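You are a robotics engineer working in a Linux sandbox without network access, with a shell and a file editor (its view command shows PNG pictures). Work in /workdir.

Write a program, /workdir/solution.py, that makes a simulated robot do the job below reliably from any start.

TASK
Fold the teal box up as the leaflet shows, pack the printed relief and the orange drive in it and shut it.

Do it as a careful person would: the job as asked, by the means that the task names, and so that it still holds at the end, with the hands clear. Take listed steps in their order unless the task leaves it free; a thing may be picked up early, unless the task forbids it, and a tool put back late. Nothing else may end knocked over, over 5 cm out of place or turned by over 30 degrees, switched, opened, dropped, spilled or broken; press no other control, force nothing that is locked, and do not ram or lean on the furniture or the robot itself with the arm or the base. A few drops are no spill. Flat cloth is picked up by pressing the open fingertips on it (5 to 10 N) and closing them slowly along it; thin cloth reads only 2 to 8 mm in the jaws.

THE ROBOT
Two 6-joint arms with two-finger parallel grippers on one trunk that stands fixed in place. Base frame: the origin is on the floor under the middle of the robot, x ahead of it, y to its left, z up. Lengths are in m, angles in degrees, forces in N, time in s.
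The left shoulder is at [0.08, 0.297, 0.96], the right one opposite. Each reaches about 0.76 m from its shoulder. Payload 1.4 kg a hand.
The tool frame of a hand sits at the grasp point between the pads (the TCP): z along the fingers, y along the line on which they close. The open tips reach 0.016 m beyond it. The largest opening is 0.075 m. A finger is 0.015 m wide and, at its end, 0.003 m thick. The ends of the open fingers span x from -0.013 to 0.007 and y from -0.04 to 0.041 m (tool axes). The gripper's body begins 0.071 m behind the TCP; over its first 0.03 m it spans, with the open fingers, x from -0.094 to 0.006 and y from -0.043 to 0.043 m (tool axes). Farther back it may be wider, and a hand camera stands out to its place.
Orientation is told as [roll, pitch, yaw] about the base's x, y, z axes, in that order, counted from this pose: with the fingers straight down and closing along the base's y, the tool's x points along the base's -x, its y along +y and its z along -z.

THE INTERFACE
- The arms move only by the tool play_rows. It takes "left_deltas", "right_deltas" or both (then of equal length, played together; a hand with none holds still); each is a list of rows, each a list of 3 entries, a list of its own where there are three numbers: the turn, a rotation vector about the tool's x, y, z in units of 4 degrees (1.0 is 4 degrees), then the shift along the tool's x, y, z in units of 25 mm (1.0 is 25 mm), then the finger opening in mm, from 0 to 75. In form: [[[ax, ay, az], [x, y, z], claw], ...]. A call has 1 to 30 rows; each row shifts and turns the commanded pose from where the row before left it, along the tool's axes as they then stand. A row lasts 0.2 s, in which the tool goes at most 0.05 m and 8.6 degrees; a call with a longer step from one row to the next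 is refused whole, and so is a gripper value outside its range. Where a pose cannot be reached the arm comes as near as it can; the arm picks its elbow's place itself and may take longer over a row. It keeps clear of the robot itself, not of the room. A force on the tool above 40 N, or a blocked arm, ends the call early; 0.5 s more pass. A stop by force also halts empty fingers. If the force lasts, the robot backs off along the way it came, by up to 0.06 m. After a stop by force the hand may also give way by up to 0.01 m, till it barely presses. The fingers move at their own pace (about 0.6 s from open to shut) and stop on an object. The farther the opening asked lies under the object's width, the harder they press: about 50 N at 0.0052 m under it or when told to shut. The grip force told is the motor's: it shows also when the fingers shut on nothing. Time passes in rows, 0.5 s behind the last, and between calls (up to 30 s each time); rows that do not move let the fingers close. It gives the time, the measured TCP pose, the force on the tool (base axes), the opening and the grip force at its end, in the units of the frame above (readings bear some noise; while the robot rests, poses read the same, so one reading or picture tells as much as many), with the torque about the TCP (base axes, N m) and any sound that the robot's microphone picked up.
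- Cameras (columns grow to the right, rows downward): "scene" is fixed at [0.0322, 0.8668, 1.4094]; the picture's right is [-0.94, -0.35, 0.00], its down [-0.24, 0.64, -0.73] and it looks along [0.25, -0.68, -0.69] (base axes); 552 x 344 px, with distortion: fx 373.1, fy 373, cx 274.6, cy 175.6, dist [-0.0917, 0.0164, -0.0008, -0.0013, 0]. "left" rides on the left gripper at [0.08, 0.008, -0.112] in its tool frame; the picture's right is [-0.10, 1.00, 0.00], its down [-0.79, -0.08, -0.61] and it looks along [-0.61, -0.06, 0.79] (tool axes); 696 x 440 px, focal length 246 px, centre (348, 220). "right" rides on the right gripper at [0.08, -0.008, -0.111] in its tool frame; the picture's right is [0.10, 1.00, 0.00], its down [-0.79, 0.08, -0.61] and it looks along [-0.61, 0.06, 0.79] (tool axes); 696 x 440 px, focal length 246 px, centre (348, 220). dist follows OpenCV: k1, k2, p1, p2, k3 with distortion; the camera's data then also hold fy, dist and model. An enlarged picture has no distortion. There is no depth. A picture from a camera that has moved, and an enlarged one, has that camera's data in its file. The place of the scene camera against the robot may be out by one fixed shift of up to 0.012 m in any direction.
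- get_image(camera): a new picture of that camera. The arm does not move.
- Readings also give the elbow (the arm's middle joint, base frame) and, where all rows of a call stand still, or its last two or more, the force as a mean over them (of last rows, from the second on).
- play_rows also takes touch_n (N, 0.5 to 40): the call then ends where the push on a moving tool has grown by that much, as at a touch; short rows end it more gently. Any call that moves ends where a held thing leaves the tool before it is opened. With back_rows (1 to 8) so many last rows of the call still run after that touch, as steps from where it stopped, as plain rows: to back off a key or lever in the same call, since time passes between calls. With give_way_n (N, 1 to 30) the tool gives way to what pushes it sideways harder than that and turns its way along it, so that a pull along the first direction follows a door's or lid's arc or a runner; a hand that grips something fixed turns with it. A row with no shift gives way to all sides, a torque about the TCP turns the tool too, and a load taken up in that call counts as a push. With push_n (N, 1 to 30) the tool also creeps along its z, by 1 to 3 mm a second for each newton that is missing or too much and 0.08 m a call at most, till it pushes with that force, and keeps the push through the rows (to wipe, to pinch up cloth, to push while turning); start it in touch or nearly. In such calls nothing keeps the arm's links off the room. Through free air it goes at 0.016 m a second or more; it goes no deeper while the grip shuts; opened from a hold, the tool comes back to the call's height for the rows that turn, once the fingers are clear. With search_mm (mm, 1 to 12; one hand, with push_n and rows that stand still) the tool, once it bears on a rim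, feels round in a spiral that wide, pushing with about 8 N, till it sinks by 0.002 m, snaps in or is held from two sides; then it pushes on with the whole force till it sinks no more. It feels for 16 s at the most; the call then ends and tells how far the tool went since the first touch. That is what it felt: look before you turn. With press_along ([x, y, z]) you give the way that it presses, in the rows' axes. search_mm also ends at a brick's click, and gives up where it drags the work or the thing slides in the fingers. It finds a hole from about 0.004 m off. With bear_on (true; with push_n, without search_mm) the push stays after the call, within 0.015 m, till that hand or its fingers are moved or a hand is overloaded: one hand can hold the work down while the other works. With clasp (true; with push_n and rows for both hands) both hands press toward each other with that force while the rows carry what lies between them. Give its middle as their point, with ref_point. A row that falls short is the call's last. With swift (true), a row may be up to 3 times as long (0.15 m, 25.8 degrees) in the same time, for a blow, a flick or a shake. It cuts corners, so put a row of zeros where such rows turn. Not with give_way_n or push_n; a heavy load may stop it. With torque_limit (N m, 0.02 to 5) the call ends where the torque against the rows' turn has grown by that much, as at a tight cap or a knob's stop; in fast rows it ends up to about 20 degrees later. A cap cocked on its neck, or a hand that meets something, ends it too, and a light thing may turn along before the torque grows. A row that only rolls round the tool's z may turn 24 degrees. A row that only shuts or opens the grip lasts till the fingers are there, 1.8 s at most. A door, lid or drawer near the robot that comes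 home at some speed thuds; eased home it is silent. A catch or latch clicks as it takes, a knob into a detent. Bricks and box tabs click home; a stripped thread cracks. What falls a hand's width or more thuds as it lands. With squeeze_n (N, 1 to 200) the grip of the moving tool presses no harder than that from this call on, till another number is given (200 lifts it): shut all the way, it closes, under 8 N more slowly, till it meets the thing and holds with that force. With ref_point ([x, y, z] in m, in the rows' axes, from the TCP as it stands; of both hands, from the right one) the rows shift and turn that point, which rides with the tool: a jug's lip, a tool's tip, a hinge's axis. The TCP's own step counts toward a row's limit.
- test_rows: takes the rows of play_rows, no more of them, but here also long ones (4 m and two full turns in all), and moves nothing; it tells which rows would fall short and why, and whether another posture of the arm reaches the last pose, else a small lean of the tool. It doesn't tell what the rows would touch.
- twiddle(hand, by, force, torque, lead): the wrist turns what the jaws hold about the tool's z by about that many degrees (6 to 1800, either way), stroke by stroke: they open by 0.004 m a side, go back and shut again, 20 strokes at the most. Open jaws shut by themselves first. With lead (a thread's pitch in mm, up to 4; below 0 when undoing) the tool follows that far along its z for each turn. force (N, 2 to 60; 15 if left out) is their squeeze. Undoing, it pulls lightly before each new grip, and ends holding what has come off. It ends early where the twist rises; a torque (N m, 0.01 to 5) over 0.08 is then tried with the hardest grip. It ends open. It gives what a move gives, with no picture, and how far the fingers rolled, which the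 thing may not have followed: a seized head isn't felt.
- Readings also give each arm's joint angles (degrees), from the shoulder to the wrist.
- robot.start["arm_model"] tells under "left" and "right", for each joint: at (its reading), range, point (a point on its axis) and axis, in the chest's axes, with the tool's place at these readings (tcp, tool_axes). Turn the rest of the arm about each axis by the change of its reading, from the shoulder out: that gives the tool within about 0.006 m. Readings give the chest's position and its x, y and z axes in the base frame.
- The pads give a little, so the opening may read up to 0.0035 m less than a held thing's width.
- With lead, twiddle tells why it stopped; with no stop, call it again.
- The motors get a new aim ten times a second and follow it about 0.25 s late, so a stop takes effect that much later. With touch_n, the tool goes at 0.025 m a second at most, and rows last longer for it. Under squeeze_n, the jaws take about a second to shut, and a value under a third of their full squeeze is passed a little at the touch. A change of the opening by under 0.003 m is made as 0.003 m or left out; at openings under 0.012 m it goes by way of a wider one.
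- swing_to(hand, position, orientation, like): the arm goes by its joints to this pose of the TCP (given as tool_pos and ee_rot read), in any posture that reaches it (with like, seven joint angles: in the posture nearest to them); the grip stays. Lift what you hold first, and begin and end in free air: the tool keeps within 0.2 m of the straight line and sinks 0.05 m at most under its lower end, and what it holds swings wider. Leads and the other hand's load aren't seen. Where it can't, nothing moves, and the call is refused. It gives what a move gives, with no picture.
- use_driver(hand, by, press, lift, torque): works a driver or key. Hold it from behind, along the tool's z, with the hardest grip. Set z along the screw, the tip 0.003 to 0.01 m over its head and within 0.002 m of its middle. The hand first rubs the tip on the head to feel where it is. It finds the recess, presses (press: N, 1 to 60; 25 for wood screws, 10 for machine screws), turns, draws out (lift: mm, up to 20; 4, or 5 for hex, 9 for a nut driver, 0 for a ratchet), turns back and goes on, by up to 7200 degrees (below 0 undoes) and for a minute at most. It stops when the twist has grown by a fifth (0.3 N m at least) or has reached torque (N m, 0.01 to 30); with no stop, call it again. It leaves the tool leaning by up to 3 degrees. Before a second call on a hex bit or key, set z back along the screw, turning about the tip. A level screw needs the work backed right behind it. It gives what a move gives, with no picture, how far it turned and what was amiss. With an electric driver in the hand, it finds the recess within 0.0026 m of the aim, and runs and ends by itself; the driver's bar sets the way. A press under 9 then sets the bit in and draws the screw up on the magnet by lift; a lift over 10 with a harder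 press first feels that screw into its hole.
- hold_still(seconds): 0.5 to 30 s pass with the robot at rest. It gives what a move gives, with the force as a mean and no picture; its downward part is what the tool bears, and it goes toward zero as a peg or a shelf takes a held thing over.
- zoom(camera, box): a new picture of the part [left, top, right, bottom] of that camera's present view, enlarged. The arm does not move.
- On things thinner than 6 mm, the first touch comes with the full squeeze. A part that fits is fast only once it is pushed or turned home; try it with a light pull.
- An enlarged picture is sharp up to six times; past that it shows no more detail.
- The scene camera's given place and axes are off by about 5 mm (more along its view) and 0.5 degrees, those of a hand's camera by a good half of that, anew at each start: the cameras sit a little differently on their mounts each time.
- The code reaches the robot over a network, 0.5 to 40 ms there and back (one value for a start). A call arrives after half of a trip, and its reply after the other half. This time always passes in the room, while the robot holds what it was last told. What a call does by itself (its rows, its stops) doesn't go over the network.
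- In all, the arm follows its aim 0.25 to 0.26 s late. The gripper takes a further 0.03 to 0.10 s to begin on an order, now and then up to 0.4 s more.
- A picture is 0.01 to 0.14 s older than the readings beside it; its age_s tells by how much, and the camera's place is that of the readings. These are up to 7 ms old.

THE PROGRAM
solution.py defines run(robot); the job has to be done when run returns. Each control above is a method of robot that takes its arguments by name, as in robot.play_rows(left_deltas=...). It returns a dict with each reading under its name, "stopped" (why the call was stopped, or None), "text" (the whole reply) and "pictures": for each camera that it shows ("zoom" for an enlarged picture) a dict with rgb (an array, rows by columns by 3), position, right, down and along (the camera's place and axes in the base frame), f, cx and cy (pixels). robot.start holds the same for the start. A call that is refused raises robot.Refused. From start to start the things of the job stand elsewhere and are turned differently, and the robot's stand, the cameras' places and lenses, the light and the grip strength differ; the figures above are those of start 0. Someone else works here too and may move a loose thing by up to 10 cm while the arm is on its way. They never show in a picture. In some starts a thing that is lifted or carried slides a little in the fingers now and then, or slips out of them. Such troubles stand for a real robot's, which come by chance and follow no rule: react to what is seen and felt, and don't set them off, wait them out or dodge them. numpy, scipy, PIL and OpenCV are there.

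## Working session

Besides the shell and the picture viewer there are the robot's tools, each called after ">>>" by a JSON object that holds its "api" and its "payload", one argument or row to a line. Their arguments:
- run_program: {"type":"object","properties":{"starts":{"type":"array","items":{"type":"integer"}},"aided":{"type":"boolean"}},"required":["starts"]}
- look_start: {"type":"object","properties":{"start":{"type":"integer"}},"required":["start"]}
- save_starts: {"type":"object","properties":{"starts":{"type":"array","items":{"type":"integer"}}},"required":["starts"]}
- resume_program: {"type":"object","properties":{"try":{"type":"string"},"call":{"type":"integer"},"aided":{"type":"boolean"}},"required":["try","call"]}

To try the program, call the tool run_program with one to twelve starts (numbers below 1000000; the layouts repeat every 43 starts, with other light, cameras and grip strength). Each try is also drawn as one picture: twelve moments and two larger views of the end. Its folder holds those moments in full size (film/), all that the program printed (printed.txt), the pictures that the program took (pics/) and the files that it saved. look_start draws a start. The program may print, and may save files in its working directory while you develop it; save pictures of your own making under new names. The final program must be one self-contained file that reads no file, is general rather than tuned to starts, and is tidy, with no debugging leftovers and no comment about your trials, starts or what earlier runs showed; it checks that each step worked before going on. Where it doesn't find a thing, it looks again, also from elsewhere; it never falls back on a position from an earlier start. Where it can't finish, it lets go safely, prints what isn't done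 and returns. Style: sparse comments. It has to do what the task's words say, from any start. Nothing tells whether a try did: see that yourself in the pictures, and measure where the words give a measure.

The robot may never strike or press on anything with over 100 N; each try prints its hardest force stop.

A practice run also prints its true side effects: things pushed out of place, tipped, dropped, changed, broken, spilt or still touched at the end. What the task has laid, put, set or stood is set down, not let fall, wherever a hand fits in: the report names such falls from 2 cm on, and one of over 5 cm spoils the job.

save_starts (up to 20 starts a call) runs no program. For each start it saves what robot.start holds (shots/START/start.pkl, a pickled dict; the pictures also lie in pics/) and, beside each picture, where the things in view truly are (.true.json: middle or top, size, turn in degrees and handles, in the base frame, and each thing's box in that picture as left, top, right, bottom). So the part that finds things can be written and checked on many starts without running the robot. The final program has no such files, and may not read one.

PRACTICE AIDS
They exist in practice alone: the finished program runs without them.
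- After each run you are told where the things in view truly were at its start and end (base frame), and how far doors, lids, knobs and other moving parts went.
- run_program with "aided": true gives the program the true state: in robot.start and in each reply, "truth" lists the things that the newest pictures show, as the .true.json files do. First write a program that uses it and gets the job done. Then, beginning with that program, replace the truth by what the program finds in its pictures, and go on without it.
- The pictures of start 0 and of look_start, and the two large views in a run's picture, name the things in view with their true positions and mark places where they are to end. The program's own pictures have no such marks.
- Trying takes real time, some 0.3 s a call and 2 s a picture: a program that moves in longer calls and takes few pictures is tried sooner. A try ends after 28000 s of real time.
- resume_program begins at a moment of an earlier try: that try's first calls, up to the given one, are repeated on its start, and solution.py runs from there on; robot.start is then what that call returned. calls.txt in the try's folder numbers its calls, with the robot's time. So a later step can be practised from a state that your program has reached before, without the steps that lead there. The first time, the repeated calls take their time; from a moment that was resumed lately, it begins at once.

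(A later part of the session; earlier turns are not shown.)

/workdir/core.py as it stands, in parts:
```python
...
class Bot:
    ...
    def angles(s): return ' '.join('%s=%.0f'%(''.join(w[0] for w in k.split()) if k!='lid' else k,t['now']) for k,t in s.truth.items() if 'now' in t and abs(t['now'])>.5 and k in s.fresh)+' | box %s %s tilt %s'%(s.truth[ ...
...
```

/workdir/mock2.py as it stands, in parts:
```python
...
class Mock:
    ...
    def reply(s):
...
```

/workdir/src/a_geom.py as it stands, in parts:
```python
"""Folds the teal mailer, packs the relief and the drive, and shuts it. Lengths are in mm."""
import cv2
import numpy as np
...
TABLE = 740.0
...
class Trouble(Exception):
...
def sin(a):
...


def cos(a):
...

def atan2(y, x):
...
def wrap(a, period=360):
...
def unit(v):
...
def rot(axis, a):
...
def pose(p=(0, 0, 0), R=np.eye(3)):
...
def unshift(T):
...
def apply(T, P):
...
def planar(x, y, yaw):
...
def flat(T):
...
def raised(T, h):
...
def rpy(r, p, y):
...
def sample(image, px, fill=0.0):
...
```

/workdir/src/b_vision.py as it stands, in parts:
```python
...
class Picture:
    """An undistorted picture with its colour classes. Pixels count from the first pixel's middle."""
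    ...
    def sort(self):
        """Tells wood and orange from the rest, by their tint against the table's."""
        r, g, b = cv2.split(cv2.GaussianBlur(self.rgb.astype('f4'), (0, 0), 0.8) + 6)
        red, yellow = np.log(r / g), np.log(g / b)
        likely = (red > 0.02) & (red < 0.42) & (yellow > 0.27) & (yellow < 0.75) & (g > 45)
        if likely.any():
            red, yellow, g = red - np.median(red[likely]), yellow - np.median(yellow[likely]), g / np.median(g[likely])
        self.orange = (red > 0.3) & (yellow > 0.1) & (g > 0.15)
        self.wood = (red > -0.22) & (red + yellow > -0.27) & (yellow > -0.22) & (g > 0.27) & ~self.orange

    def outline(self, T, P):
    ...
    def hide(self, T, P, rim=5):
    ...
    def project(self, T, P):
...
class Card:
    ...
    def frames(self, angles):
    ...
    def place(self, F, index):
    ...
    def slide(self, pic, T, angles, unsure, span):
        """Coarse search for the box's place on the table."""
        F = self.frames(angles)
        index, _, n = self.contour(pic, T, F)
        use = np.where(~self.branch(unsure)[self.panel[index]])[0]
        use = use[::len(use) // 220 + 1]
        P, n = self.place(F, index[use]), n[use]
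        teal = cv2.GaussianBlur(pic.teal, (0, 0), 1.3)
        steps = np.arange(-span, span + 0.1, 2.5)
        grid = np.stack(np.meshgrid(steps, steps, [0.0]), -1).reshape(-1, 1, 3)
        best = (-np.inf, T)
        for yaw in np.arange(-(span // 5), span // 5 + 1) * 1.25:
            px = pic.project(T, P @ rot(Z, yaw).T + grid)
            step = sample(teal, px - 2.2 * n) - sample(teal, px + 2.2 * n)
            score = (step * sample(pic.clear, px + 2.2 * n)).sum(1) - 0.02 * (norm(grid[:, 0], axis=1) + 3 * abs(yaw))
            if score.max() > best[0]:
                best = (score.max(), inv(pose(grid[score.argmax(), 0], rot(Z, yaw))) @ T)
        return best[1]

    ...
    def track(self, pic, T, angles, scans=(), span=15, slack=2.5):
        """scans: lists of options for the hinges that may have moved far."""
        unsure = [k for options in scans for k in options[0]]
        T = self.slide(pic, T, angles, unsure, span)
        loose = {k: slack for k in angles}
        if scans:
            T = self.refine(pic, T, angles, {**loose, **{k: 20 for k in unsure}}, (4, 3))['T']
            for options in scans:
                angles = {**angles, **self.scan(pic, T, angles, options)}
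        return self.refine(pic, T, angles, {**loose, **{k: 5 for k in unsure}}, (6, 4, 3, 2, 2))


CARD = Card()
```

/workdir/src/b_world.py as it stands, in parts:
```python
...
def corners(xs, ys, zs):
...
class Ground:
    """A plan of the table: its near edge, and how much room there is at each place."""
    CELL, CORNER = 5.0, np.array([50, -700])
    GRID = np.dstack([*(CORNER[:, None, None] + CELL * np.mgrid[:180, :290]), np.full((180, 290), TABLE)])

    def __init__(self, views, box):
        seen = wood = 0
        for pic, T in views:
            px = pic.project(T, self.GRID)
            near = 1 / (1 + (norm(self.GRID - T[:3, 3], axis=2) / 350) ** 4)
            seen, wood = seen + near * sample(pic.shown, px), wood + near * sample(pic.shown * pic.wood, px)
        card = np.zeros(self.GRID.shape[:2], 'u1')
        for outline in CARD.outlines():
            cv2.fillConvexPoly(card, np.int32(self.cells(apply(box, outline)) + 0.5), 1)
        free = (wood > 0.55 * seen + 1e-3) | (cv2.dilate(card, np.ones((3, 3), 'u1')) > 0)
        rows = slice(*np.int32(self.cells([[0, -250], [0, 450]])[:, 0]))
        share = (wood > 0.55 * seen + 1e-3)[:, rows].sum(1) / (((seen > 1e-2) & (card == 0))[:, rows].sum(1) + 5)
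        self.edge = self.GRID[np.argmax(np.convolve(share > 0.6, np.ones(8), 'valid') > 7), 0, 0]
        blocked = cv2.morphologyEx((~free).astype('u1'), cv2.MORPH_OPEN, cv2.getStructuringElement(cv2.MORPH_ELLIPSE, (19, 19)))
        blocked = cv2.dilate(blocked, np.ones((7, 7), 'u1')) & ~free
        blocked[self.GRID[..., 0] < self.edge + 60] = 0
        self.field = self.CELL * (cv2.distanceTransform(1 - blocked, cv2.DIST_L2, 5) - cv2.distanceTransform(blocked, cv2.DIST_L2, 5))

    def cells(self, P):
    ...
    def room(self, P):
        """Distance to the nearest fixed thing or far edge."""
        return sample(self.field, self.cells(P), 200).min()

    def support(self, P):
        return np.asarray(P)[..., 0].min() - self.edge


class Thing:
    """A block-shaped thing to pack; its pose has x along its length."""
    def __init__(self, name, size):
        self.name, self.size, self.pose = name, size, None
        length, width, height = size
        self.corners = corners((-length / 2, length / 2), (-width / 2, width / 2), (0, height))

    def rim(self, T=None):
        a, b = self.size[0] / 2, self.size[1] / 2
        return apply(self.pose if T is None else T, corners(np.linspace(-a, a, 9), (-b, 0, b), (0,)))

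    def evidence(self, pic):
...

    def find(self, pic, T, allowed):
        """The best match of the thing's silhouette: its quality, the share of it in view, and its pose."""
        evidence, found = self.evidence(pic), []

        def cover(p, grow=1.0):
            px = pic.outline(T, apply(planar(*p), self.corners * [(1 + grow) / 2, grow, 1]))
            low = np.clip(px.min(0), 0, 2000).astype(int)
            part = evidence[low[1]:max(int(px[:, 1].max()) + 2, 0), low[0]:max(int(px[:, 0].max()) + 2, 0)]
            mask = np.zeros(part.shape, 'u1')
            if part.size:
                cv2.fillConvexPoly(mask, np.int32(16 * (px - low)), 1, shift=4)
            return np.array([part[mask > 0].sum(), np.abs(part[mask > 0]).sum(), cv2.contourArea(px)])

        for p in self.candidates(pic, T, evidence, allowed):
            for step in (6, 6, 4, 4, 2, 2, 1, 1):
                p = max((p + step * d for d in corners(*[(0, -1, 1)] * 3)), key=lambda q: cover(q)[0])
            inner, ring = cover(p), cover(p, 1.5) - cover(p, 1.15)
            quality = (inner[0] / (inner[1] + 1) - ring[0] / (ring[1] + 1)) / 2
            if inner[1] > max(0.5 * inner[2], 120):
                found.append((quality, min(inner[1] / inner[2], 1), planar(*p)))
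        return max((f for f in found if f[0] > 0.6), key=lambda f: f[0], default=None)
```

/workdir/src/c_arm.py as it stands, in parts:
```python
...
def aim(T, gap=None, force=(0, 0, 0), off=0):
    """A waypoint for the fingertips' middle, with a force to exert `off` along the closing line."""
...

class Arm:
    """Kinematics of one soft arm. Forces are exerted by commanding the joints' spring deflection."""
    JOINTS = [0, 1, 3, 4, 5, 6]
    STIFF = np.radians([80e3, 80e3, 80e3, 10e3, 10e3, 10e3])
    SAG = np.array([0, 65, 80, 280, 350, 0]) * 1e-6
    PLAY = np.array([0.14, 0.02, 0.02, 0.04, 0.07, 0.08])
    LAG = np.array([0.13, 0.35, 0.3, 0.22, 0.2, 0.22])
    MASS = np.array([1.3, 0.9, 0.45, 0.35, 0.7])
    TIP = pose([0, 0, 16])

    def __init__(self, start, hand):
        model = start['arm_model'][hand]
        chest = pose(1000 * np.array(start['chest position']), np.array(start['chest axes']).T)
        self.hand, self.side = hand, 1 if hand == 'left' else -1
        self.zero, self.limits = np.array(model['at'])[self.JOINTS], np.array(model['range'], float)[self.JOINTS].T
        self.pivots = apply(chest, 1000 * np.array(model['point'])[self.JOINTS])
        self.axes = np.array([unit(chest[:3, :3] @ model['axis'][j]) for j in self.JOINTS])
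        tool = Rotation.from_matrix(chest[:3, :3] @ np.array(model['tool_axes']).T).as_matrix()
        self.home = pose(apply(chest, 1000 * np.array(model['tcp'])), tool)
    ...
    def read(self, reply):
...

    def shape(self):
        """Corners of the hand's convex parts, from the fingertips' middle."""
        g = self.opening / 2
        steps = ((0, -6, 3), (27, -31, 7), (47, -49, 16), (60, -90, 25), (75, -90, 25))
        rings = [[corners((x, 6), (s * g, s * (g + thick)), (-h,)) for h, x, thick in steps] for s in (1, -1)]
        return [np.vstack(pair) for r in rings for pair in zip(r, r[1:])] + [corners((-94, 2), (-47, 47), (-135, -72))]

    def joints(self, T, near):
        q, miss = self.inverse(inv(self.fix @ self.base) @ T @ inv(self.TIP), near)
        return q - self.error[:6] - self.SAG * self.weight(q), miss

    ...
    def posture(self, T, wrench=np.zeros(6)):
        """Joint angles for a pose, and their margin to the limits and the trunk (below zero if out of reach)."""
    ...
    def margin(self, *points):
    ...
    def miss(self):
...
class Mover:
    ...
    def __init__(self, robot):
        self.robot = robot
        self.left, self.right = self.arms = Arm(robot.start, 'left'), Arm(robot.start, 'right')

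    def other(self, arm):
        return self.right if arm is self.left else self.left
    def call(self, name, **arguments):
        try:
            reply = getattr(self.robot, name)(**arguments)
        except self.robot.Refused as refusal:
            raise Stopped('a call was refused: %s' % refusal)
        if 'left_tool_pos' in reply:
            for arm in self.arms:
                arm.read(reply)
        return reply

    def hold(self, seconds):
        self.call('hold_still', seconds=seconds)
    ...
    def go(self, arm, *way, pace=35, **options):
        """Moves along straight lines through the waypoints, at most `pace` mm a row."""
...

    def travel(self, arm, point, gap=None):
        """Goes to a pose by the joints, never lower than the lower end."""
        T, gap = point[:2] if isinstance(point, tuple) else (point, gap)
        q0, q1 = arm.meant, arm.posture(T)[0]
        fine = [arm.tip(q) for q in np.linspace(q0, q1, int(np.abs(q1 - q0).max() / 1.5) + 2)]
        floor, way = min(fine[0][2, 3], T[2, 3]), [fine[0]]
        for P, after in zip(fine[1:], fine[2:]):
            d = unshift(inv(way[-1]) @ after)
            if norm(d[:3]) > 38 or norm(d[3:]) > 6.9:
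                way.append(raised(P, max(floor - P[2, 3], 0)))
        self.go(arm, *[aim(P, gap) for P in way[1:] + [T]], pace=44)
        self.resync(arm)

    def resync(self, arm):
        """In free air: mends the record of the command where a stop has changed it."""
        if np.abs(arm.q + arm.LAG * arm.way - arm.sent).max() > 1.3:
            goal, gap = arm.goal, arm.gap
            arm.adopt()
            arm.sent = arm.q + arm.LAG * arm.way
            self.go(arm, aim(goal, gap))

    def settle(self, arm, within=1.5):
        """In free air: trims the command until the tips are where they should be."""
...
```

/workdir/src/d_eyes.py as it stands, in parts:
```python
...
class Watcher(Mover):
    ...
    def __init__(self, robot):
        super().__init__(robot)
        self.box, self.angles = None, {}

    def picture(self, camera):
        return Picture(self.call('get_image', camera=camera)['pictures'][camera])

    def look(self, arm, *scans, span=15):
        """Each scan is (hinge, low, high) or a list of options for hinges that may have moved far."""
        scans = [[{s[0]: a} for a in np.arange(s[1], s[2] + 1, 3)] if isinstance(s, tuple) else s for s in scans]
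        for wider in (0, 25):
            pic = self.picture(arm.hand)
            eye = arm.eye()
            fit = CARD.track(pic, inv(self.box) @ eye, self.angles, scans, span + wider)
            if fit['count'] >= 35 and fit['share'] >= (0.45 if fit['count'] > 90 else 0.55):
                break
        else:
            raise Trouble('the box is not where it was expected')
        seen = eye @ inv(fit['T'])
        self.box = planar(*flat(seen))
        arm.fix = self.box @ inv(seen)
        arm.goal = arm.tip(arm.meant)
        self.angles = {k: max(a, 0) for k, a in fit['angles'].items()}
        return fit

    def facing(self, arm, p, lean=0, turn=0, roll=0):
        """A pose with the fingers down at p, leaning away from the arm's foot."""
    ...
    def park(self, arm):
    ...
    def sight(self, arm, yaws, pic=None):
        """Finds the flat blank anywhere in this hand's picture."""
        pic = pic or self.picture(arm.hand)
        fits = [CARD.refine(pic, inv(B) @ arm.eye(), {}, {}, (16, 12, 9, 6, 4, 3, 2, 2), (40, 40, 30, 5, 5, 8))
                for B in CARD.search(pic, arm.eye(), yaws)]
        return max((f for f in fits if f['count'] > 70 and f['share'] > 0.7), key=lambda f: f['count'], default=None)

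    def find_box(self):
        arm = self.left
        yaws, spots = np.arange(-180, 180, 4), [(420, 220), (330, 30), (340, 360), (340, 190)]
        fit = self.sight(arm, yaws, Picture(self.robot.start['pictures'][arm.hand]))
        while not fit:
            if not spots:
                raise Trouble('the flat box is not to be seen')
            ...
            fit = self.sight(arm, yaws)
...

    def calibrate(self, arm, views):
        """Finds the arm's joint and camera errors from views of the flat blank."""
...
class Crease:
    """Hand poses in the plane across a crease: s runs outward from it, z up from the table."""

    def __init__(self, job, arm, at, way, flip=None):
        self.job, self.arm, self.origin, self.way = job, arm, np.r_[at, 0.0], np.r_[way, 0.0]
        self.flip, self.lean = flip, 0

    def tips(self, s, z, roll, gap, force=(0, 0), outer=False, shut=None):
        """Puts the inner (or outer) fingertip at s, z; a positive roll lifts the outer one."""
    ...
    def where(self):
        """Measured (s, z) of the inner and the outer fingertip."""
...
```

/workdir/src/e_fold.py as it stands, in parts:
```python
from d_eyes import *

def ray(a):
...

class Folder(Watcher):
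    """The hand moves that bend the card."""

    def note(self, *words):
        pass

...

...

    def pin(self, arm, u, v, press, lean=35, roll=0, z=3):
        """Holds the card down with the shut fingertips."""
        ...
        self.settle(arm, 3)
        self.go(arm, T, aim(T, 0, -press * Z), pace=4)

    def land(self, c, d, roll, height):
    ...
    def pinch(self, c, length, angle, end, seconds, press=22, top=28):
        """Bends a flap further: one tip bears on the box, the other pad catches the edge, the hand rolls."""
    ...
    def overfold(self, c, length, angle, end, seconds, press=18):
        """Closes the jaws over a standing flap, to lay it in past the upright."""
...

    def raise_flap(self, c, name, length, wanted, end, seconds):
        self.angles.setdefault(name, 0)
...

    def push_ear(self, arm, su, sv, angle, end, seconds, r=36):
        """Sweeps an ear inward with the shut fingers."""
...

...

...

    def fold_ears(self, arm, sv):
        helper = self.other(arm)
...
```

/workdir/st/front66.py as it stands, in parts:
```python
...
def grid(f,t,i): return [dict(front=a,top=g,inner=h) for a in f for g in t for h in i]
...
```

```bash
cd /workdir && python3 - <<'E'
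def sub(f,a,b,n=1):
    s=open(f).read();assert a in s,(f,a);open(f,'w').write(s.replace(a,b,n))
# vision: coarse wide search
sub('src/b_vision.py',"""        teal = cv2.GaussianBlur(pic.teal, (0, 0), 1.3)
        steps = np.arange(-span, span + 0.1, 2.5)
""","""        coarse = max(span / 40, 1)
        teal, n = cv2.GaussianBlur(pic.teal, (0, 0), 1.3 * coarse ** 1.5), 2.2 * coarse ** 1.5 * n
        steps = np.arange(-span, span + 0.1, 2.5 * coarse)
""")
sub('src/b_vision.py',"""        for yaw in np.arange(-(span // 5), span // 5 + 1) * 1.25:
            px = pic.project(T, P @ rot(Z, yaw).T + grid)
            step = sample(teal, px - 2.2 * n) - sample(teal, px + 2.2 * n)
            score = (step * sample(pic.clear, px + 2.2 * n)).sum(1) - 0.02 * (norm(grid[:, 0], axis=1) + 3 * abs(yaw))
""","""        for yaw in steps[len(steps) // 2 % 2::2] / 4:
            px = pic.project(T, P @ rot(Z, yaw).T + grid)
            step = sample(teal, px - n) - sample(teal, px + n)
            score = (step * sample(pic.clear, px + n)).sum(1) - 0.02 * (norm(grid[:, 0], axis=1) + 3 * abs(yaw))
""")
sub('src/b_vision.py',"""        T = self.slide(pic, T, angles, unsure, span)
""","""        for wide in (span, 20) if span > 40 else (span,):
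            T = self.slide(pic, T, angles, unsure, wide)
""")
sub('src/b_vision.py',"self.orange = (red > 0.3) & (yellow > 0.1) & (g > 0.15)","self.orange = (red > 0.25) & (yellow > 0.08) & (g > 0.15)")
# ground: right end
s=open('src/b_world.py').read()
i=s.index("        free = (wood > 0.55");j=s.index("        self.field =")
s=s[:i]+"""        wood, known = wood > 0.55 * seen + 1e-3, (seen > 1e-2) & (card == 0)
        x, y = self.GRID[..., 0], self.GRID[..., 1]

        def begin(region, axis):
            share = (wood & region).sum(axis) / ((known & region).sum(axis) + 5)
            return np.argmax(np.convolve(share > 0.6, np.ones(10), 'valid') > 9)

        self.edge = x[begin((y > -250) & (y < 450), 1), 0]
        self.end = y[0, begin((x > self.edge + 30) & (x < self.edge + 220), 0)]
        taken = ~wood & (cv2.dilate(card, np.ones((3, 3), 'u1')) == 0) & (x > self.edge + 120) & (y > self.end + 30)
        disc = cv2.getStructuringElement(cv2.MORPH_ELLIPSE, (19, 19))
        blocked = cv2.dilate(cv2.morphologyEx(taken.astype('u1'), cv2.MORPH_OPEN, disc), np.ones((7, 7), 'u1')) & taken
"""+s[j:]
s=s.replace('''        """Distance to the nearest fixed thing or far edge."""
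        return sample(self.field, self.cells(P), 200).min()
''','''        """Distance to the leaflet, which leans away."""
        return (sample(self.field, self.cells(P), 200) + 0.4 * (P[:, 2] - TABLE)).min()
''').replace("return np.asarray(P)[..., 0].min() - self.edge","return (P[:, :2] - [self.edge, self.end]).min()")
s=s.replace('"""A plan of the table: its near edge, and how much room there is at each place."""','"""A plan of the table: its near edge, its right end, and how much room there is at each place."""')
s=s.replace("""    def rim(self, T=None):
        a, b = self.size[0] / 2, self.size[1] / 2
        return apply(self.pose if T is None else T, corners(np.linspace(-a, a, 9), (-b, 0, b), (0,)))
""","""        self.points = corners(np.linspace(-0.5, 0.5, 13) * length, np.linspace(-0.5, 0.5, 7) * width, (0, height))

    def distance(self, T, P):
        return (np.abs(apply(inv(T), P)[:, :2]) - np.array(self.size[:2]) / 2).max(1).min()
""").replace("(0, height))\n\n        self.points","(0, height))\n        self.points")
s=s.replace("def find(self, pic, T, allowed):","def find(self, pic, T, allowed, floor=0):").replace("px = pic.outline(T, apply(planar(*p), self.corners","px = pic.outline(T, apply(raised(planar(*p), floor), self.corners").replace("found.append((quality, min(inner[1] / inner[2], 1), planar(*p)))","found.append((quality, min(inner[1] / inner[2], 1), raised(planar(*p), floor)))")
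open('src/b_world.py','w').write(s)
# arm
s=open('src/c_arm.py').read()
i=s.index("    def shape(self):");j=s.index("    def joints(self, T, near):")
s=s[:i]+'''    def shape(self, gap):
        """Corners of the hand's convex parts, from the fingertips' middle."""
        rings = [[corners((x, 6), (s * gap / 2, s * (gap / 2 + thick)), (-h,)) for h, x, thick in self.FINGER] for s in (1, -1)]
        return [np.vstack(pair) for r in rings for pair in zip(r, r[1:])] + [corners((-94, 0), (-47, 47), (-125, -78))]

    def clearance(self, T, gap, P):
        """How far the hand and its camera stay from these points."""
        Q = apply(inv(T), P)
        x, y, h = Q[:, 0], np.abs(Q[:, 1]) - gap / 2, -Q[:, 2]
        back, thick = [np.interp(h, self.FINGER[:, 0], self.FINGER[:, k]) for k in (1, 2)]
        fingers = np.max([-h, 0.75 * (back - x), x - 6, -y, y - thick], 0)
        return min(fingers.min(), norm(Q - [80, 0, -128], axis=1).min() - 26)

'''+s[j:]
s=s.replace("    TIP = pose([0, 0, 16])\n","    TIP = pose([0, 0, 16])\n    FINGER = np.array([(0, -6, 3), (27, -31, 6.5), (47, -49, 16), (60, -90, 27), (75, -90, 27)])\n")
s=s.replace("""class Arm:
""","""def moved(M, point):
    T, gap, wrench = point if isinstance(point, tuple) else aim(point)
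    return M @ T, gap, (wrench.reshape(2, 3) @ M[:3, :3].T).ravel()


class Arm:
""",1)
s=s.replace("""Arm(robot.start, 'right')
""","""Arm(robot.start, 'right')
        self.clicks = 0
""",1).replace("""                arm.read(reply)
        return reply
""","""                arm.read(reply)
        self.clicks += str(reply.get('heard')).count('click')
        return reply
""",1)
i=s.index("    def travel(");j=s.index("    def resync(")
s=s[:i]+'''    def route(self, arm, T):
        """Poses on the way to T by the joints, never lower than the lower end."""
        q0, q1 = arm.meant, arm.posture(T)[0]
        fine = [arm.tip(q) for q in np.linspace(q0, q1, int(np.abs(q1 - q0).max() / 1.5) + 2)]
        floor, way = min(fine[0][2, 3], T[2, 3]), [fine[0]]
        for P, after in zip(fine[1:], fine[2:]):
            d = unshift(inv(way[-1]) @ after)
            if norm(d[:3]) > 38 or norm(d[3:]) > 6.9:
                way.append(raised(P, max(floor - P[2, 3], 0)))
        return way[1:] + [T]

    def travel(self, arm, point, gap=None):
        T, gap = point[:2] if isinstance(point, tuple) else (point, gap)
        self.go(arm, *[aim(P, gap) for P in self.route(arm, T)], pace=44)
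        self.resync(arm)

'''+s[j:]
open('src/c_arm.py','w').write(s)
# eyes
s=open('src/d_eyes.py').read()
s=s.replace("""        self.box, self.angles = None, {}

    def picture(self, camera):
        return Picture(self.call('get_image', camera=camera)['pictures'][camera])
""","""        self.box, self.angles, self.ground, self.views = None, {}, None, []

    def picture(self, arm, data=None):
        pic = Picture(data or self.call('get_image', camera=arm.hand)['pictures'][arm.hand])
        for part in arm.shape(arm.opening):
            pic.hide(inv(arm.TIP) @ arm.mount, part)
        if self.ground is None:
            self.views.append((pic, arm, arm.bent()))
        return pic
""")
s=s.replace("""        for wider in (0, 25):
            pic = self.picture(arm.hand)
            eye = arm.eye()
            fit = CARD.track(pic, inv(self.box) @ eye, self.angles, scans, span + wider)
""","""        for span in (span, 40, 120):
            pic = self.picture(arm)
            eye = arm.eye()
            fit = CARD.track(pic, inv(self.box) @ eye, self.angles, scans, span)
""")
s=s.replace("pic = pic or self.picture(arm.hand)","pic = pic or self.picture(arm)").replace("Picture(self.robot.start['pictures'][arm.hand]))","self.picture(arm, self.robot.start['pictures'][arm.hand]))\n        self.picture(self.right, self.robot.start['pictures']['right'])")
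s=s.replace("""    def __init__(self, job, arm, at, way, flip=None):
        self.job, self.arm, self.origin, self.way = job, arm, np.r_[at, 0.0], np.r_[way, 0.0]
        self.flip, self.lean = flip, 0
""","""    def __init__(self, job, arm, at, way, flip, lean=0):
        self.job, self.arm, self.origin, self.way = job, arm, np.r_[at, 0.0], np.r_[way, 0.0]
        self.flip, self.lean = flip, lean
""")
open('src/d_eyes.py','w').write(s)
E
git init -q . 2>/dev/null; printf 'runs\nshots\nv\npics\nstart0\n__pycache__\n*.pkl\n' > .gitignore; git add -A >/dev/null 2>&1; git -c user.name=a -c user.email=a@b commit -qm wip 2>&1 | tail -1
git mv src/e_fold.py src/g_fold.py
cat > src/e_things.py <<'E'
from d_eyes import *


class Handler(Watcher):
    """Finds, shifts and carries the things to pack."""

    def __init__(self, robot):
        super().__init__(robot)
        self.things = [Thing('relief', (118, 52, 20)), Thing('drive', (95, 52, 18))]
        self.held = None

    def note(self, *words):
        pass

    def lift(self, arm, height, gap=None):
        self.go(arm, aim(arm.goal, gap), raised(arm.goal, max(TABLE + height - arm.goal[2, 3], 1)))

    def lookouts(self):
        spots = ((330, -210, 0, 0), (400, -130, 22, -35), (390, -260, 22, 35), (290, -60, -6, 0), (290, -340, -6, 0),
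                 (370, 60, 15, 0), (470, -200, 30, 0))
        return [self.facing(self.right, np.array([x, y, TABLE + 200]), lean, turn) for x, y, lean, turn in spots]

    def spy(self, thing, pic, eye, share=0.9):
        """Looks for the thing in one picture; true if it was seen clearly."""
        x, y = Ground.GRID[..., 0], Ground.GRID[..., 1]
        found = thing.find(pic, eye, (x > self.ground.edge) & (y > self.ground.end) & (x < 820) & (self.ground.field > -30))
        if found and (found[1] > share or thing.pose is None):
            thing.pose = found[2]
        self.note(None, thing, found)
        return bool(found) and found[1] > share and norm((found[2] - eye)[:3, 3]) < 520

    def search(self, things):
        arm, missing = self.right, list(things)
        self.lift(arm, 150, 75)
        for T in self.lookouts():
            if missing:
                self.travel(arm, T, 75)
                pic = self.picture(arm)
                missing = [thing for thing in missing if not self.spy(thing, pic, arm.eye())]
        for thing in missing:
            if thing.pose is None:
                raise Trouble('the %s is not to be seen' % thing.name)

    def survey(self):
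        """Maps the table and finds the things on it."""
        for T in self.lookouts()[:2]:
            self.travel(self.right, T, 75)
            self.picture(self.right)
        views, self.views = [(pic, arm.eye(q)) for pic, arm, q in self.views], []
        self.ground = Ground(views, self.box)
        self.search([thing for thing in self.things if not any(self.spy(thing, *view) for view in views[:-3:-1])])

    def locate(self, thing):
        """Takes a close look at the thing, and searches for it if it has gone."""
        arm = self.right
        for attempt in range(3):
            p = thing.pose[:3, 3]
            out = unit((p - arm.pivots[0]) * [1, 1, 0])
            views = [self.facing(arm, p - back * out + 130 * Z, lean, 25 * attempt)
                     for back, lean in ((0, 0), (-30, -8), (40, 12), (90, 25), (140, 35), (200, 40))]
            self.lift(arm, 110, 75)
            self.travel(arm, next((T for T in views if arm.margin(T) > 5), views[-1]), 75)
            if self.spy(thing, self.picture(arm), arm.eye(), 0.75):
                return
            thing.pose = None
            self.search([thing])
        raise Trouble('the %s is not to be made out' % thing.name)

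    def card(self, B=None):
        return apply(self.box if B is None else B, CARD.place(CARD.frames(self.angles), slice(None, None, 3)))

    def others(self, thing):
        return np.vstack([apply(other.pose, other.points) for other in self.things if other is not thing])

    def fits(self, thing, T, gap):
        """Whether the right hand has room at this pose."""
        arm, card = self.right, self.card()
        near = np.vstack([self.others(thing), card[card[:, 2] > TABLE + 8]])
        hand = apply(T, np.vstack(arm.shape(gap) + [[80, 0, -128]]))
        return arm.clearance(T, gap, near) > 2 and self.ground.room(hand) > 8 and hand[-1, 2] > TABLE + 45

    def grip(self, P, lean):
        return P @ pose([4 * sin(lean), 0, 6.5 + 4 * sin(lean)], rpy(0, -lean, 0))

    def grips(self, P, lean):
        """The reachable ones of the two ways to hold a thing across its width."""
        options = [self.grip(P @ pose(R=rot(Z, turn)), lean) for turn in (0, 180)]
        return [T for T in options if self.right.margin(T, raised(T, 65), T @ pose(-60 * Z)) > 7]

    def carry(self, thing, targets, leans, height):
        """Brings the thing to the first target that can be reached. None if there is none."""
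        picks = [(lean, T, gap) for gap in (75, 63) for lean in leans for T in self.grips(thing.pose, lean) if self.fits(thing, T, gap)]
        plan = next(((*pick, G) for Q in targets for pick in picks for G in self.grips(Q, pick[0]) if self.fits(thing, G, 52)), None)
        if plan is None:
            return None
        lean, T, gap, G = plan
        if self.take(thing, T, gap, lean):
            self.bring(G, lean, height)
            thing.pose = G @ inv(self.grip(np.eye(4), lean))
            self.put(G)
        return True

    def take(self, thing, T, gap, lean):
        arm, before = self.right, thing.pose
        self.travel(arm, raised(T @ pose(-60 * Z), 35), 75)
        self.go(arm, T @ pose(-60 * Z))
        if not self.spy(thing, self.picture(arm), arm.eye(), 0.55):
            return False
        dx, dy, yaw = flat(thing.pose) - flat(before)
        if np.hypot(dx, dy) > 20 or abs(wrap(yaw, 180)) > 15:
            return False
        T = pose(thing.pose[:3, 3], rot(Z, wrap(yaw, 180))) @ pose(-before[:3, 3]) @ T
        self.go(arm, aim(T @ pose(-32 * Z), gap))
        self.settle(arm)
        self.go(arm, T, T, pace=7)
        if arm.miss()[2] < 6:
            self.go(arm, aim(T, 55), *[aim(T, 40)] * 5, squeeze_n=40)
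            if 45 < arm.opening < 56:
                self.held = T, lean
                return True
        self.go(arm, *[aim(T, gap)] * 3, T @ pose(-60 * Z))
        return False

    def bring(self, G, lean, height):
        """Carries the held thing level and low to above G."""
        arm, tilt = self.right, rpy(0, -lean, 0)
        self.go(arm, raised(arm.goal, max(G[2, 3] + height - arm.goal[2, 3], 1)), pace=15)
        way = [pose([*P[:2, 3], G[2, 3] + height], rot(Z, atan2(-P[0, 1], P[1, 1])) @ tilt) for P in self.route(arm, raised(G, height))]
        self.go(arm, *way, pace=25)
        self.settle(arm)
        if not 45 < arm.opening < 56:
            raise Trouble('a thing slipped from the fingers')

    def put(self, G):
        arm = self.right
        self.go(arm, raised(G, 12), pace=10)
        if arm.miss()[2] > 9:
            raise Trouble('a thing met something on its way down')
        self.go(arm, raised(G, -3), raised(G, -3), pace=4)
        self.held = None
        self.go(arm, *[aim(raised(G, -1), 58)] * 4, raised(G, 25), pace=8)
        self.go(arm, raised(G, 70), aim(raised(G, 100), 75))

    def slide(self, arm, path, gap, press):
        """Presses on something with the fingertips and takes it along. Gives the move that they made."""
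        T, G = path[0], path[-1]
        self.travel(arm, raised(T, 75), gap)
        self.go(arm, raised(T, 10))
        self.settle(arm, 3)
        self.go(arm, raised(T, -3), aim(T, gap, -press * Z), pace=4)
        before = arm.tip()
        pulls = [0.35 * press * unit((B - A)[:3, 3] + 1e-6) * min(norm((B - A)[:3, 3]) / 4, 1) - press * Z for A, B in zip(path, path[1:])]
        self.go(arm, *[aim(P, gap, f) for P, f in zip(path, pulls[:1] + pulls)], aim(G, gap, -press * Z))
        move = arm.tip() @ inv(before)
        self.go(arm, G, raised(G, 110))
        return move

    def pull(self, thing, targets):
        """Slides a thing that can't be gripped where it lies."""
        arm, P = self.right, thing.pose

        def swept(Q):
            return min(thing.distance(pose(p, P[:3, :3]), self.others(thing)) for p in np.linspace(P, Q, 12)[2:, :3, 3])

        for Q in sorted(targets[:40], key=lambda Q: swept(Q) < 3)[:4]:
            for lean, turn in ((0, 0), (20, 0), (32, 90), (32, -90), (45, 90), (45, -90), (56, 90), (56, -90)):
                T = self.facing(arm, P[:3, 3] + (thing.size[2] + 2 * sin(lean)) * Z, lean, turn)
                steps = np.linspace(0, 1, int(norm((Q - P)[:3, 3]) / 12) + 2)
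                path = [self.facing(arm, T[:3, 3] + t * (Q - P)[:3, 3], lean, turn) for t in steps]
                if arm.margin(*[aim(K, 0, -7 * Z) for K in (T, path[-1])], raised(T, 75)) > 6 and self.fits(thing, T, 0):
                    self.slide(arm, path, 0, 7)
                    thing.pose = pose(Q[:3, 3], P[:3, :3])
                    return
        raise Trouble('the %s is out of reach' % thing.name)

    def in_way(self, thing, P, boxes, spare=0):
        """Whether a thing at P would hinder the box on its way through these poses, or the work at the last."""
        u, v, _ = np.abs(apply(inv(boxes[-1]), apply(P, thing.points))).T - spare
        if 'inner' not in self.angles and ((u < 138) & (v < 200) | (u < 55) & (v < 238)).any():
            return True
        gaps = [thing.distance(P, self.card(B)) for B in boxes]
        return min(gaps) < (spare or min(gaps[0], 3) - 4)

    def shelves(self, thing, boxes):
        """Free places on the table from which the thing can be packed, the handiest first."""
        places = sorted(corners(range(310, 520, 20), range(-400, -40, 20), (90, 50, 130)),
                        key=lambda p: norm((p - [400, -190, 90]) * [1, 1, 0.7]))
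        found, others = [], self.others(thing)
        for Q in (planar(*p) for p in places):
            P = apply(Q, thing.corners)
            if (min(self.ground.room(P) - 15, self.ground.support(P), thing.distance(Q, others) - 18) > 12
                    and not self.in_way(thing, Q, boxes, 12) and self.grips(Q, 30)):
                found.append(Q)
            if len(found) == 25:
                break
        return found

    def shift_aside(self, thing, boxes):
        targets = self.shelves(thing, boxes)
        if not targets:
            raise Trouble('there is no room for the %s' % thing.name)
        if not self.carry(thing, targets, (10, 0, 20, 30, 38), 58 if self.angles else 36):
            self.pull(thing, targets)
        self.locate(thing)

    def clear(self, boxes):
        for thing in sorted(self.things, key=lambda thing: thing.pose[0, 3]):
            if self.in_way(thing, thing.pose, boxes):
                self.park(self.left)
                self.locate(thing)
                for _ in range(4):
                    if self.in_way(thing, thing.pose, boxes):
                        self.shift_aside(thing, boxes)
E
cat > src/f_stage.py <<'E'
from e_things import *


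class Stager(Handler):
    """Slides the box to where a step can be done. A need is a hand, its key poses, and spots that it lands on."""

    def slacks(self, B, needs):
        x, y, yaw = flat(B)
        yield min(32 - abs(y - 140), 3 * (12 - abs(yaw)))
        yield min(self.ground.room(self.card(B)) - 4, self.ground.support(apply(B, corners((-60,), (-87, 130), (0,)))))
        for _, _, spots in needs:
            yield min(self.ground.room(apply(B, spots)), self.ground.support(apply(B, spots)))
        for arm, way, _ in needs:
            for point in way:
                yield arm.margin(moved(B @ inv(self.box), point))

    def best_place(self, needs):
        best = (-np.inf, None)
        places = corners(range(335, 450, 10), (140, 122, 158), (0, 4, -4, 8, -8))
        for B in (planar(*p) for p in sorted(places, key=lambda p: norm((p - [388, 140, 0]) * [1, 2.5, 9]))):
            least = np.inf
            for slack in self.slacks(B, needs):
                least = min(least, slack)
                if least <= best[0] + 1:
                    break
            else:
                best = (least, B)
            if best[0] >= 12:
                break
        return best

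    def stage(self, *needs, within=None):
        """Meets the first need, and if it can the later ones too."""
        if not within and min(self.slacks(self.box, needs[:1])) > 0:
            return
        for count in sorted({len(needs), min(len(needs), 2), 1}, reverse=True):
            slack, goal = self.best_place(needs[:count])
            if slack > 6:
                break
        for attempt in range(7):
            off = flat(goal) - flat(self.box)
            near = np.abs([off[0], off[1] / 2, 3 * wrap(off[2])]).max() < (within or 20) + 2 * attempt
            if near and min(self.slacks(self.box, needs[:count])) > min(slack - 5, 0) - attempt / 2:
                return
            self.drag(goal)
        raise Trouble('the box does not slide into place')

    def drag(self, goal, press=11):
        """Slides the box toward the goal with the left hand's open fingertips."""
        arm, hub = self.left, np.array([0, 108.0, 3])
        turn = wrap(flat(goal)[2] - flat(self.box)[2])
        start, end = apply(self.box, hub), apply(goal, hub)
        if abs(turn) > 60:
            turn, end = self.turnabout(start, end, turn)

        def carried(t):
            B = planar(*(start + t * (end - start))[:2], flat(self.box)[2] + t * turn)
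            return B @ pose(-hub * [1, 1, 0])

        steps = np.linspace(0, 1, int(max(norm(end - start) / 10, abs(turn) / 4)) + 3)
        boxes = [carried(t) for t in steps]
        self.clear(boxes[::len(boxes) // 10 + 1] + [boxes[-1], goal])
        self.park(self.right)
        # On the narrow back wall the table resists a turn least.
        options = [self.box @ pose(hub, rpy(0, -lean, yaw)) for lean in (0, 10) for yaw in (90, -90)[:1 if self.angles else 2]]
        options += [self.facing(arm, apply(self.box, [0, v, 3]), lean) for lean in (0, 12, 24, 36, 48) for v in (0, 180, 240)]
        for T in options:
            path = [B @ inv(self.box) @ T for B in boxes]
            if arm.margin(*[aim(P, 0, -press * Z) for P in path[::len(path) // 6 + 1] + path[-1:]], raised(T, 75)) > 6:
                self.box = planar(*flat(self.slide(arm, path, 75, press) @ self.box))
                self.travel(arm, self.facing(arm, apply(self.box, [0, 60, 130])), 75)
                self.look(arm, span=120 if abs(turn) > 15 else 25)
                return
        raise Trouble('the box is out of reach')

    def turnabout(self, start, end, turn):
        """A box that lies the wrong way round first goes where it has room, then its short end swings past the far side."""
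        hubs = corners(range(460, 290, -10), (end[1], end[1] - 20, end[1] + 20), (TABLE + 3,))
        hub = max(hubs, key=lambda p: min(self.ground.room(p[None]) - 235, 10) - abs(p[0] - max(end[0], self.ground.edge + 130)) / 20)
        if norm(hub - start) > 25 or self.ground.room(start[None]) < 230:
            return 0, hub
        return turn % 360, start
E
python3 - <<'E'
s=open('/workdir/src/g_fold.py').read()
i=s.index("    def note(self");j=s.index("    def pin(self")
s=s[:i]+s[j:]
s=s.replace("from d_eyes import *","from f_stage import *").replace("class Folder(Watcher):","class Folder(Stager):")
s=s.replace("""        self.go(arm, T, aim(T, 0, -press * Z), pace=4)
""","""        self.go(arm, raised(T, -3), aim(T, 0, -press * Z), pace=4)
""")
i=s.index("    def raise_flap(");j=s.index("    def push_ear(")
s=s[:i]+'''    def crease(self, name):
        """The crease of a flap that one hand can raise, and the flap's length."""
        s = -1 if name[-1] == '-' else 1
        at, way, flip, length = {'side': ([81.5 * s, 30], [s, 0], s, 41.8), 'wing': ([77.1 * s, 221], [s, 0], -s, 33.5),
                                 'flap': ([0, 292.5], [0, 1], 1, 32)}[name[:4]]
        return Crease(self, self.left, at, way, flip), length

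    def flap_need(self, name):
        c, length = self.crease(name)
        way = [c.tips(length - 69, 3, -3, 75, (0, -22)), c.tips(-44, 3, 28, 50, (0, -22))]
        return c.arm, way, c.origin + (length + 14) * c.way + np.outer([-15, 15], np.cross(Z, c.way))

    def raise_flap(self, name, wanted, enough, end, seconds):
        """Bends a flap again and again until it stays up."""
        (c, length), folds = self.crease(name), 0
        self.angles.setdefault(name, 0)
        self.lift(c.arm, 70)
        self.travel(c.arm, c.tips(-45, 75, 0, 75))
        self.look(c.arm, (name, 0, 110))
        for _ in range(11):
            angle = self.angles[name]
            if angle >= (enough if folds else wanted) or folds == 4:
                break
            if angle < 48:
                self.pinch(c, length, angle, min(end, 135), seconds)
            else:
                self.overfold(c, length, angle, min(end + 4 * folds * (end > 150), 170), min(seconds * (1 + folds), 25))
                folds += 1
            self.go(c.arm, raised(c.arm.goal, 45), c.tips(-45, 75, 0, 75))
            self.look(c.arm, (name, 0, 110))
        if self.angles[name] < enough - 4:
            raise Trouble('the %s does not stay up' % name.strip('+-'))

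'''+s[j:]
i=s.index("    def fold_ears(")
s=s[:i]+'''    def fold_ears(self, sv, wanted, end, seconds):
        arm = self.left if sv > 0 else self.right
        helper, names = self.other(arm), [('back ear' if sv > 0 else 'front ear') + k for k in '+-']
        self.lift(arm, 120)
        self.park(arm)
        self.pin(helper, 0, -105 * sv, 12)
        for su, name in zip((1, -1), names):
            for attempt in range(3):
                if self.angle(name) < wanted:
                    self.push_ear(arm, su, sv, self.angle(name), min(end + 5 * attempt, 170), seconds * (1 + attempt))
                    self.look(arm, (name, 0, 120))
        self.lift(helper, 100)
        if min(map(self.angle, names)) < wanted - 8:
            raise Trouble('an ear does not stay in')
'''
open('/workdir/src/g_fold.py','w').write(s)
E
cat > src/h_front.py <<'E'
from g_fold import *


def combinations(**ranges):
    return [dict(zip(ranges, values)) for values in itertools.product(*ranges.values())]


def on_front(front, top, inner, r, off=0):
    """A point of the inner wall, r from its hinge, across the front crease."""
    return [0, 1.5] + 42.9 * ray(front) + 6.8 * ray(front + top) + r * ray(front + top + inner) + off * ray(front + top + inner - 90)


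class Builder(Folder):
    """Raises the front wall and rolls the inner wall over the ears."""

    def front_need(self, lean=12):
        c = Crease(self, self.right, [0, -86.6], [0, -1], -1, lean)
        way = [c.tips(-45, 72, -35, 52), c.tips(-7, 10, 0, 10, (0, -20)), c.tips(-7, 80, 0, 0), c.tips(105, 4, -45, 0)]
        return c.arm, way, corners((-15, 15), (-190,), (0,))

    def poke(self, c, length=90):
        """Catches the flat edge on a fingertip and lifts it."""
        def tip(s, z, force=(0, 0)):
            return c.tips(s, z, -12, 25, force, outer=True)

        self.go(c.arm, tip(length + 15, 60), tip(length + 9, 9))
        self.settle(c.arm)
        self.go(c.arm, tip(length + 7, 0.5), tip(length + 6, 0.5, (-1, -4)), tip(length, 0.5, (-4, -4)),
                *[tip(length, 0.5, (-10, -4))] * 2, pace=3)
        self.note(c, 'edge')
        self.go(c.arm, *[tip((length - t / 10) * cos(t), 0.5 + length * sin(t), 2 * ray(t + 90) - 7 * ray(t))
                         for t in (2, 5, 10, 15, 20, 25, 30)], pace=9)
        self.note(c, 'arc')
        self.hold(2)
        self.go(c.arm, tip(82, 52), tip(110, 70), c.tips(85, 95, -35, 52), pace=15)

    def rise(self, c):
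        """Gets the shut fingers under the lifted edge and swings the wall up."""
        s, z = on_front(*map(self.angle, ('front', 'top', 'inner')), 40.3)
        first = max(s - min(z - 3, 22), 40)

        def tip(p, force=(0, 0)):
            return c.tips(*p, -45, 0, force)

        self.go(c.arm, tip((max(s, 65) + 30, 70)), tip((max(s, 65) + 25, 40)), tip((max(s, 65) + 15, 4)))
        self.settle(c.arm)
        self.go(c.arm, tip((first, 4)), *[tip([0, 1.5] + np.interp(t, [10, 45, 90], [first, min(first, 60), 40]) * ray(t), 2 * ray(t + 90))
                                         for t in (10, 20, 30, 40, 50, 60, 70, 80, 92)], pace=8)
        self.note(c, 'rise')
        self.hold(3)
        self.go(c.arm, tip((30, 35)), tip((60, 40)), tip((85, 60)), c.tips(85, 95, -35, 52))

    def roll_over(self, c):
        """Presses the inner wall down on the ears, rocks them home, and pinches the two walls together."""
        arm = c.arm
        self.go(arm, c.tips(62, 70, -35, 52))
        self.settle(arm)
        self.go(arm, c.tips(20, 72, -35, 52), c.tips(-15, 72, -35, 52, (-2, 0)), pace=10)
        self.note(c, 'a')
        self.go(arm, c.tips(-32, 62, -35, 52, (-3, -2)), c.tips(-42, 46, -35, 52, (-3, -5)), pace=6)
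        self.note(c, 'c')
        self.angles.update({'front ear+': 103, 'front ear-': 103})
        self.look(arm, combinations(front=range(68, 104, 4), top=range(30, 100, 12), inner=(15,)))
        upright = c.where()[0, 0] + 0.75 * (self.angle('front') - 90)
        for out in (9, 0, 9, 0, 9, 1):
            way, lead = 1 if out > 4 else -1, 0
            for attempt in range(5):
                s, z = c.where()[0]
                if attempt and (upright + out - s) * way < 1.5:
                    break
                lead += (upright + out - s) * (attempt > 0)
                self.go(arm, c.tips(upright + out + lead, z - 2, -35, 54, (2 if way > 0 else -5, -6)), pace=5)
            self.note(c, 'rock')
        r, foot, way = -c.where()[0, 0] - 6, np.array([2, 12]), []
        for slope in (195, 205, 215, 230, 240, 250, 260, 270):
            span = foot - on_front(89, 85, slope - 174, r, 1.5)
            way.append(c.tips(*foot, min(atan2(span[1], span[0]), 0), norm(span), (-2, -np.interp(slope, [195, 240], [8, 6])), outer=True))
        self.go(arm, *way, pace=5, squeeze_n=35)
        self.go(arm, *[c.tips(*foot, 0, 9.8, (-1.5, -4), outer=True, shut=4)] * 4)
        self.note(c, 'clamp')
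        self.go(arm, c.tips(-8, 12, 0, 9.8), *[c.tips(-18, 12, 0, 30)] * 3, c.tips(-18, 70, 0, 30), c.tips(20, 100, -20, 52))

    def seat(self, c):
        """Presses on the wall's top, so that the tabs click into their slots."""
        self.go(c.arm, *[c.tips(-6.5, 62, 0, 0)] * 2, c.tips(-6.5, 53, 0, 0))
        self.settle(c.arm)
        self.go(c.arm, *[c.tips(-6.5, 44, 0, 0, (0, -force)) for force in (0, 4, 8, 14, 20, 20)], pace=3)
        self.note(c, 'seat')
        self.go(c.arm, c.tips(-6.5, 46, 0, 0), c.tips(-6.5, 75, 0, 0), c.tips(20, 100, -20, 52))

    def fold_front(self):
        arm, hinges = self.right, ('front', 'top', 'inner')
        lean = next((k for k in (0, 6, 12) if arm.margin(*self.front_need(k)[1]) > 10), 18)
        c = Crease(self, arm, [0, -86.6], [0, -1], -1, lean)
        self.lift(arm, 100)
        self.travel(arm, c.tips(85, 95, -35, 52))
        self.lift(self.left, 100)
        self.pin(self.left, 0, 70, 16, 18, 24)
        anywhere = combinations(front=range(0, 96, 6), top=range(0, 110, 12), inner=(0, 25, 60, 95))
        options, clicks = anywhere if 'front' in self.angles else [dict.fromkeys(hinges, 0)], self.clicks
        for _ in range(12):
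            self.look(arm, options)
            front, top, inner = map(self.angle, hinges)
            if front > 80 and top + inner > 150:
                if self.clicks > clicks and top > 70:
                    self.lift(self.left, 100)
                    return
                self.seat(c)
            elif front > 33:
                self.roll_over(c)
                self.angles.update({'front ear+': 90, 'front ear-': 90, 'side+': 88, 'side-': 88})
                options = anywhere + combinations(front=(90,), top=(75, 85), inner=(95, 105))
            elif on_front(front, top, inner, 40.3)[1] > 11:
                self.rise(c)
                options = combinations(front=range(8, 66, 4), top=range(0, 80, 8), inner=(inner,))
            else:
                self.poke(c)
                options = combinations(front=range(0, 40, 3), top=range(0, 60, 6), inner=(0,))
        raise Trouble('the front wall does not lock')
E
cat > src/i_lid.py <<'E'
from h_front import *


def on_lid(back, lid, r, off=1.5):
    """A point of the lid, r from its hinge and `off` outside its middle, across the back crease."""
    return [0, 1.5] + 43 * ray(back) + r * ray(back + lid) + off * ray(back + lid - 90)


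def ahead(p):
    """The same point across the front crease."""
    return np.array([-p[0] - 173.3, p[1]])


class Closer(Builder):
    """Swings the lid over and tucks its flap in."""

    def lid_needs(self):
        back, front = Crease(self, self.left, [42, 86.7], [0, 1], 1), Crease(self, self.right, [-18, -86.6], [0, -1], -1, 20)
        middle = corners((0,), (0,), (0,))
        return ((self.left, [back.tips(215, 30, -36, 0), back.tips(-116, 107, -36, 0)], middle),
                (self.right, [front.tips(-46, 110, 2, 65), front.tips(-20, 46, 0, 25, (0, -10))], middle))

    def steady(self):
        """Holds the box by its front wall, leaning out of the flap's way."""
        c = Crease(self, self.right, [-18, -86.6], [0, -1], -1, 10)
        self.lift(c.arm, 100)
        self.travel(c.arm, c.tips(60, 110, -35, 52))
        self.look(c.arm)
        self.go(c.arm, c.tips(-5, 70, -35, 0), c.tips(-5, 54, -35, 0))
        self.settle(c.arm)
        self.go(c.arm, *[c.tips(-5, 43, -35, 0, (0, -force)) for force in (0, 0, 2, 5, 10)], pace=4)
        self.note(c, 'steady')

    def raise_lid(self):
        """Lifts the lid by its flap until it stays off the table."""
        c, flap = Crease(self, self.left, [0, 86.7], [0, 1], 1), self.angle('flap')

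        def grip(t, r, gap, shut=None):
            roll = t + flap - 90
            return c.tips(*(on_lid(0.85 * t, 0.15 * t, 162.8, 0) + r * ray(t + flap) - gap / 2 * ray(roll)), roll, gap, shut=shut)

        self.travel(c.arm, grip(0, 85, 26))
        self.go(c.arm, grip(0, 42, 26))
        self.settle(c.arm)
        self.go(c.arm, grip(0, 16, 26), pace=12)
        self.go(c.arm, *[grip(0, 16, 3, 0)] * 4, squeeze_n=12)
        self.note(c, 'grip')
        self.go(c.arm, *[grip(t, 16, 3, 0) for t in (5, 10, 20, 30, 40, 50, 58, 65, 50, 40, 28)], pace=19)
        self.go(c.arm, *[grip(28, 16, 30)] * 3, grip(28, 55, 30), c.tips(190, 170, -10, 30))

    def swing_lid(self):
        """Pushes the lid over from behind, until the wings are between the sides."""
        c = Crease(self, self.left, [42, 86.7], [0, 1], 1)

        def behind(back, lid):
            return c.tips(*(on_lid(back, lid, 164, 4) - 30 * ray(max(back + lid, 59))), -36, 0)

        self.go(c.arm, c.tips(235, 150, -15, 0), c.tips(245, 70, -28, 0), c.tips(215, 30, -36, 0), behind(13, 0))
        self.go(c.arm, *[behind(*k) for k in ((22, 2), (30, 4), (42, 7), (54, 9), (66, 11), (78, 12), (90, 14), (91, 25), (91, 35))], pace=15)
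        self.note(c, 'upright')
        self.go(c.arm, *[behind(91, lid) for lid in (45, 55, 63)], pace=15)
        self.note(c, 'swung')
        self.angles.update({'back': 91, 'lid': 63})

    def tuck(self):
        """The right hand takes the lid over and bends the flap in; the left one backs the box."""
        c, stop = Crease(self, self.right, [-18, -86.6], [0, -1], -1, 20), Crease(self, self.left, [-18, 86.7], [0, 1], 1)
        arm = c.arm

        def on(lid, up, roll, gap, force=0):
            return c.tips(*ahead(on_lid(90.5, lid, 141, 1.5 + up)), roll, gap, (0, -force))

        def astride(slope, flap, force=0):
            knee = on_lid(90.5, slope - 90.5, 162.8, 0)
            inner = ahead(knee - 22 * ray(slope) + 5.5 * ray(slope - 90))
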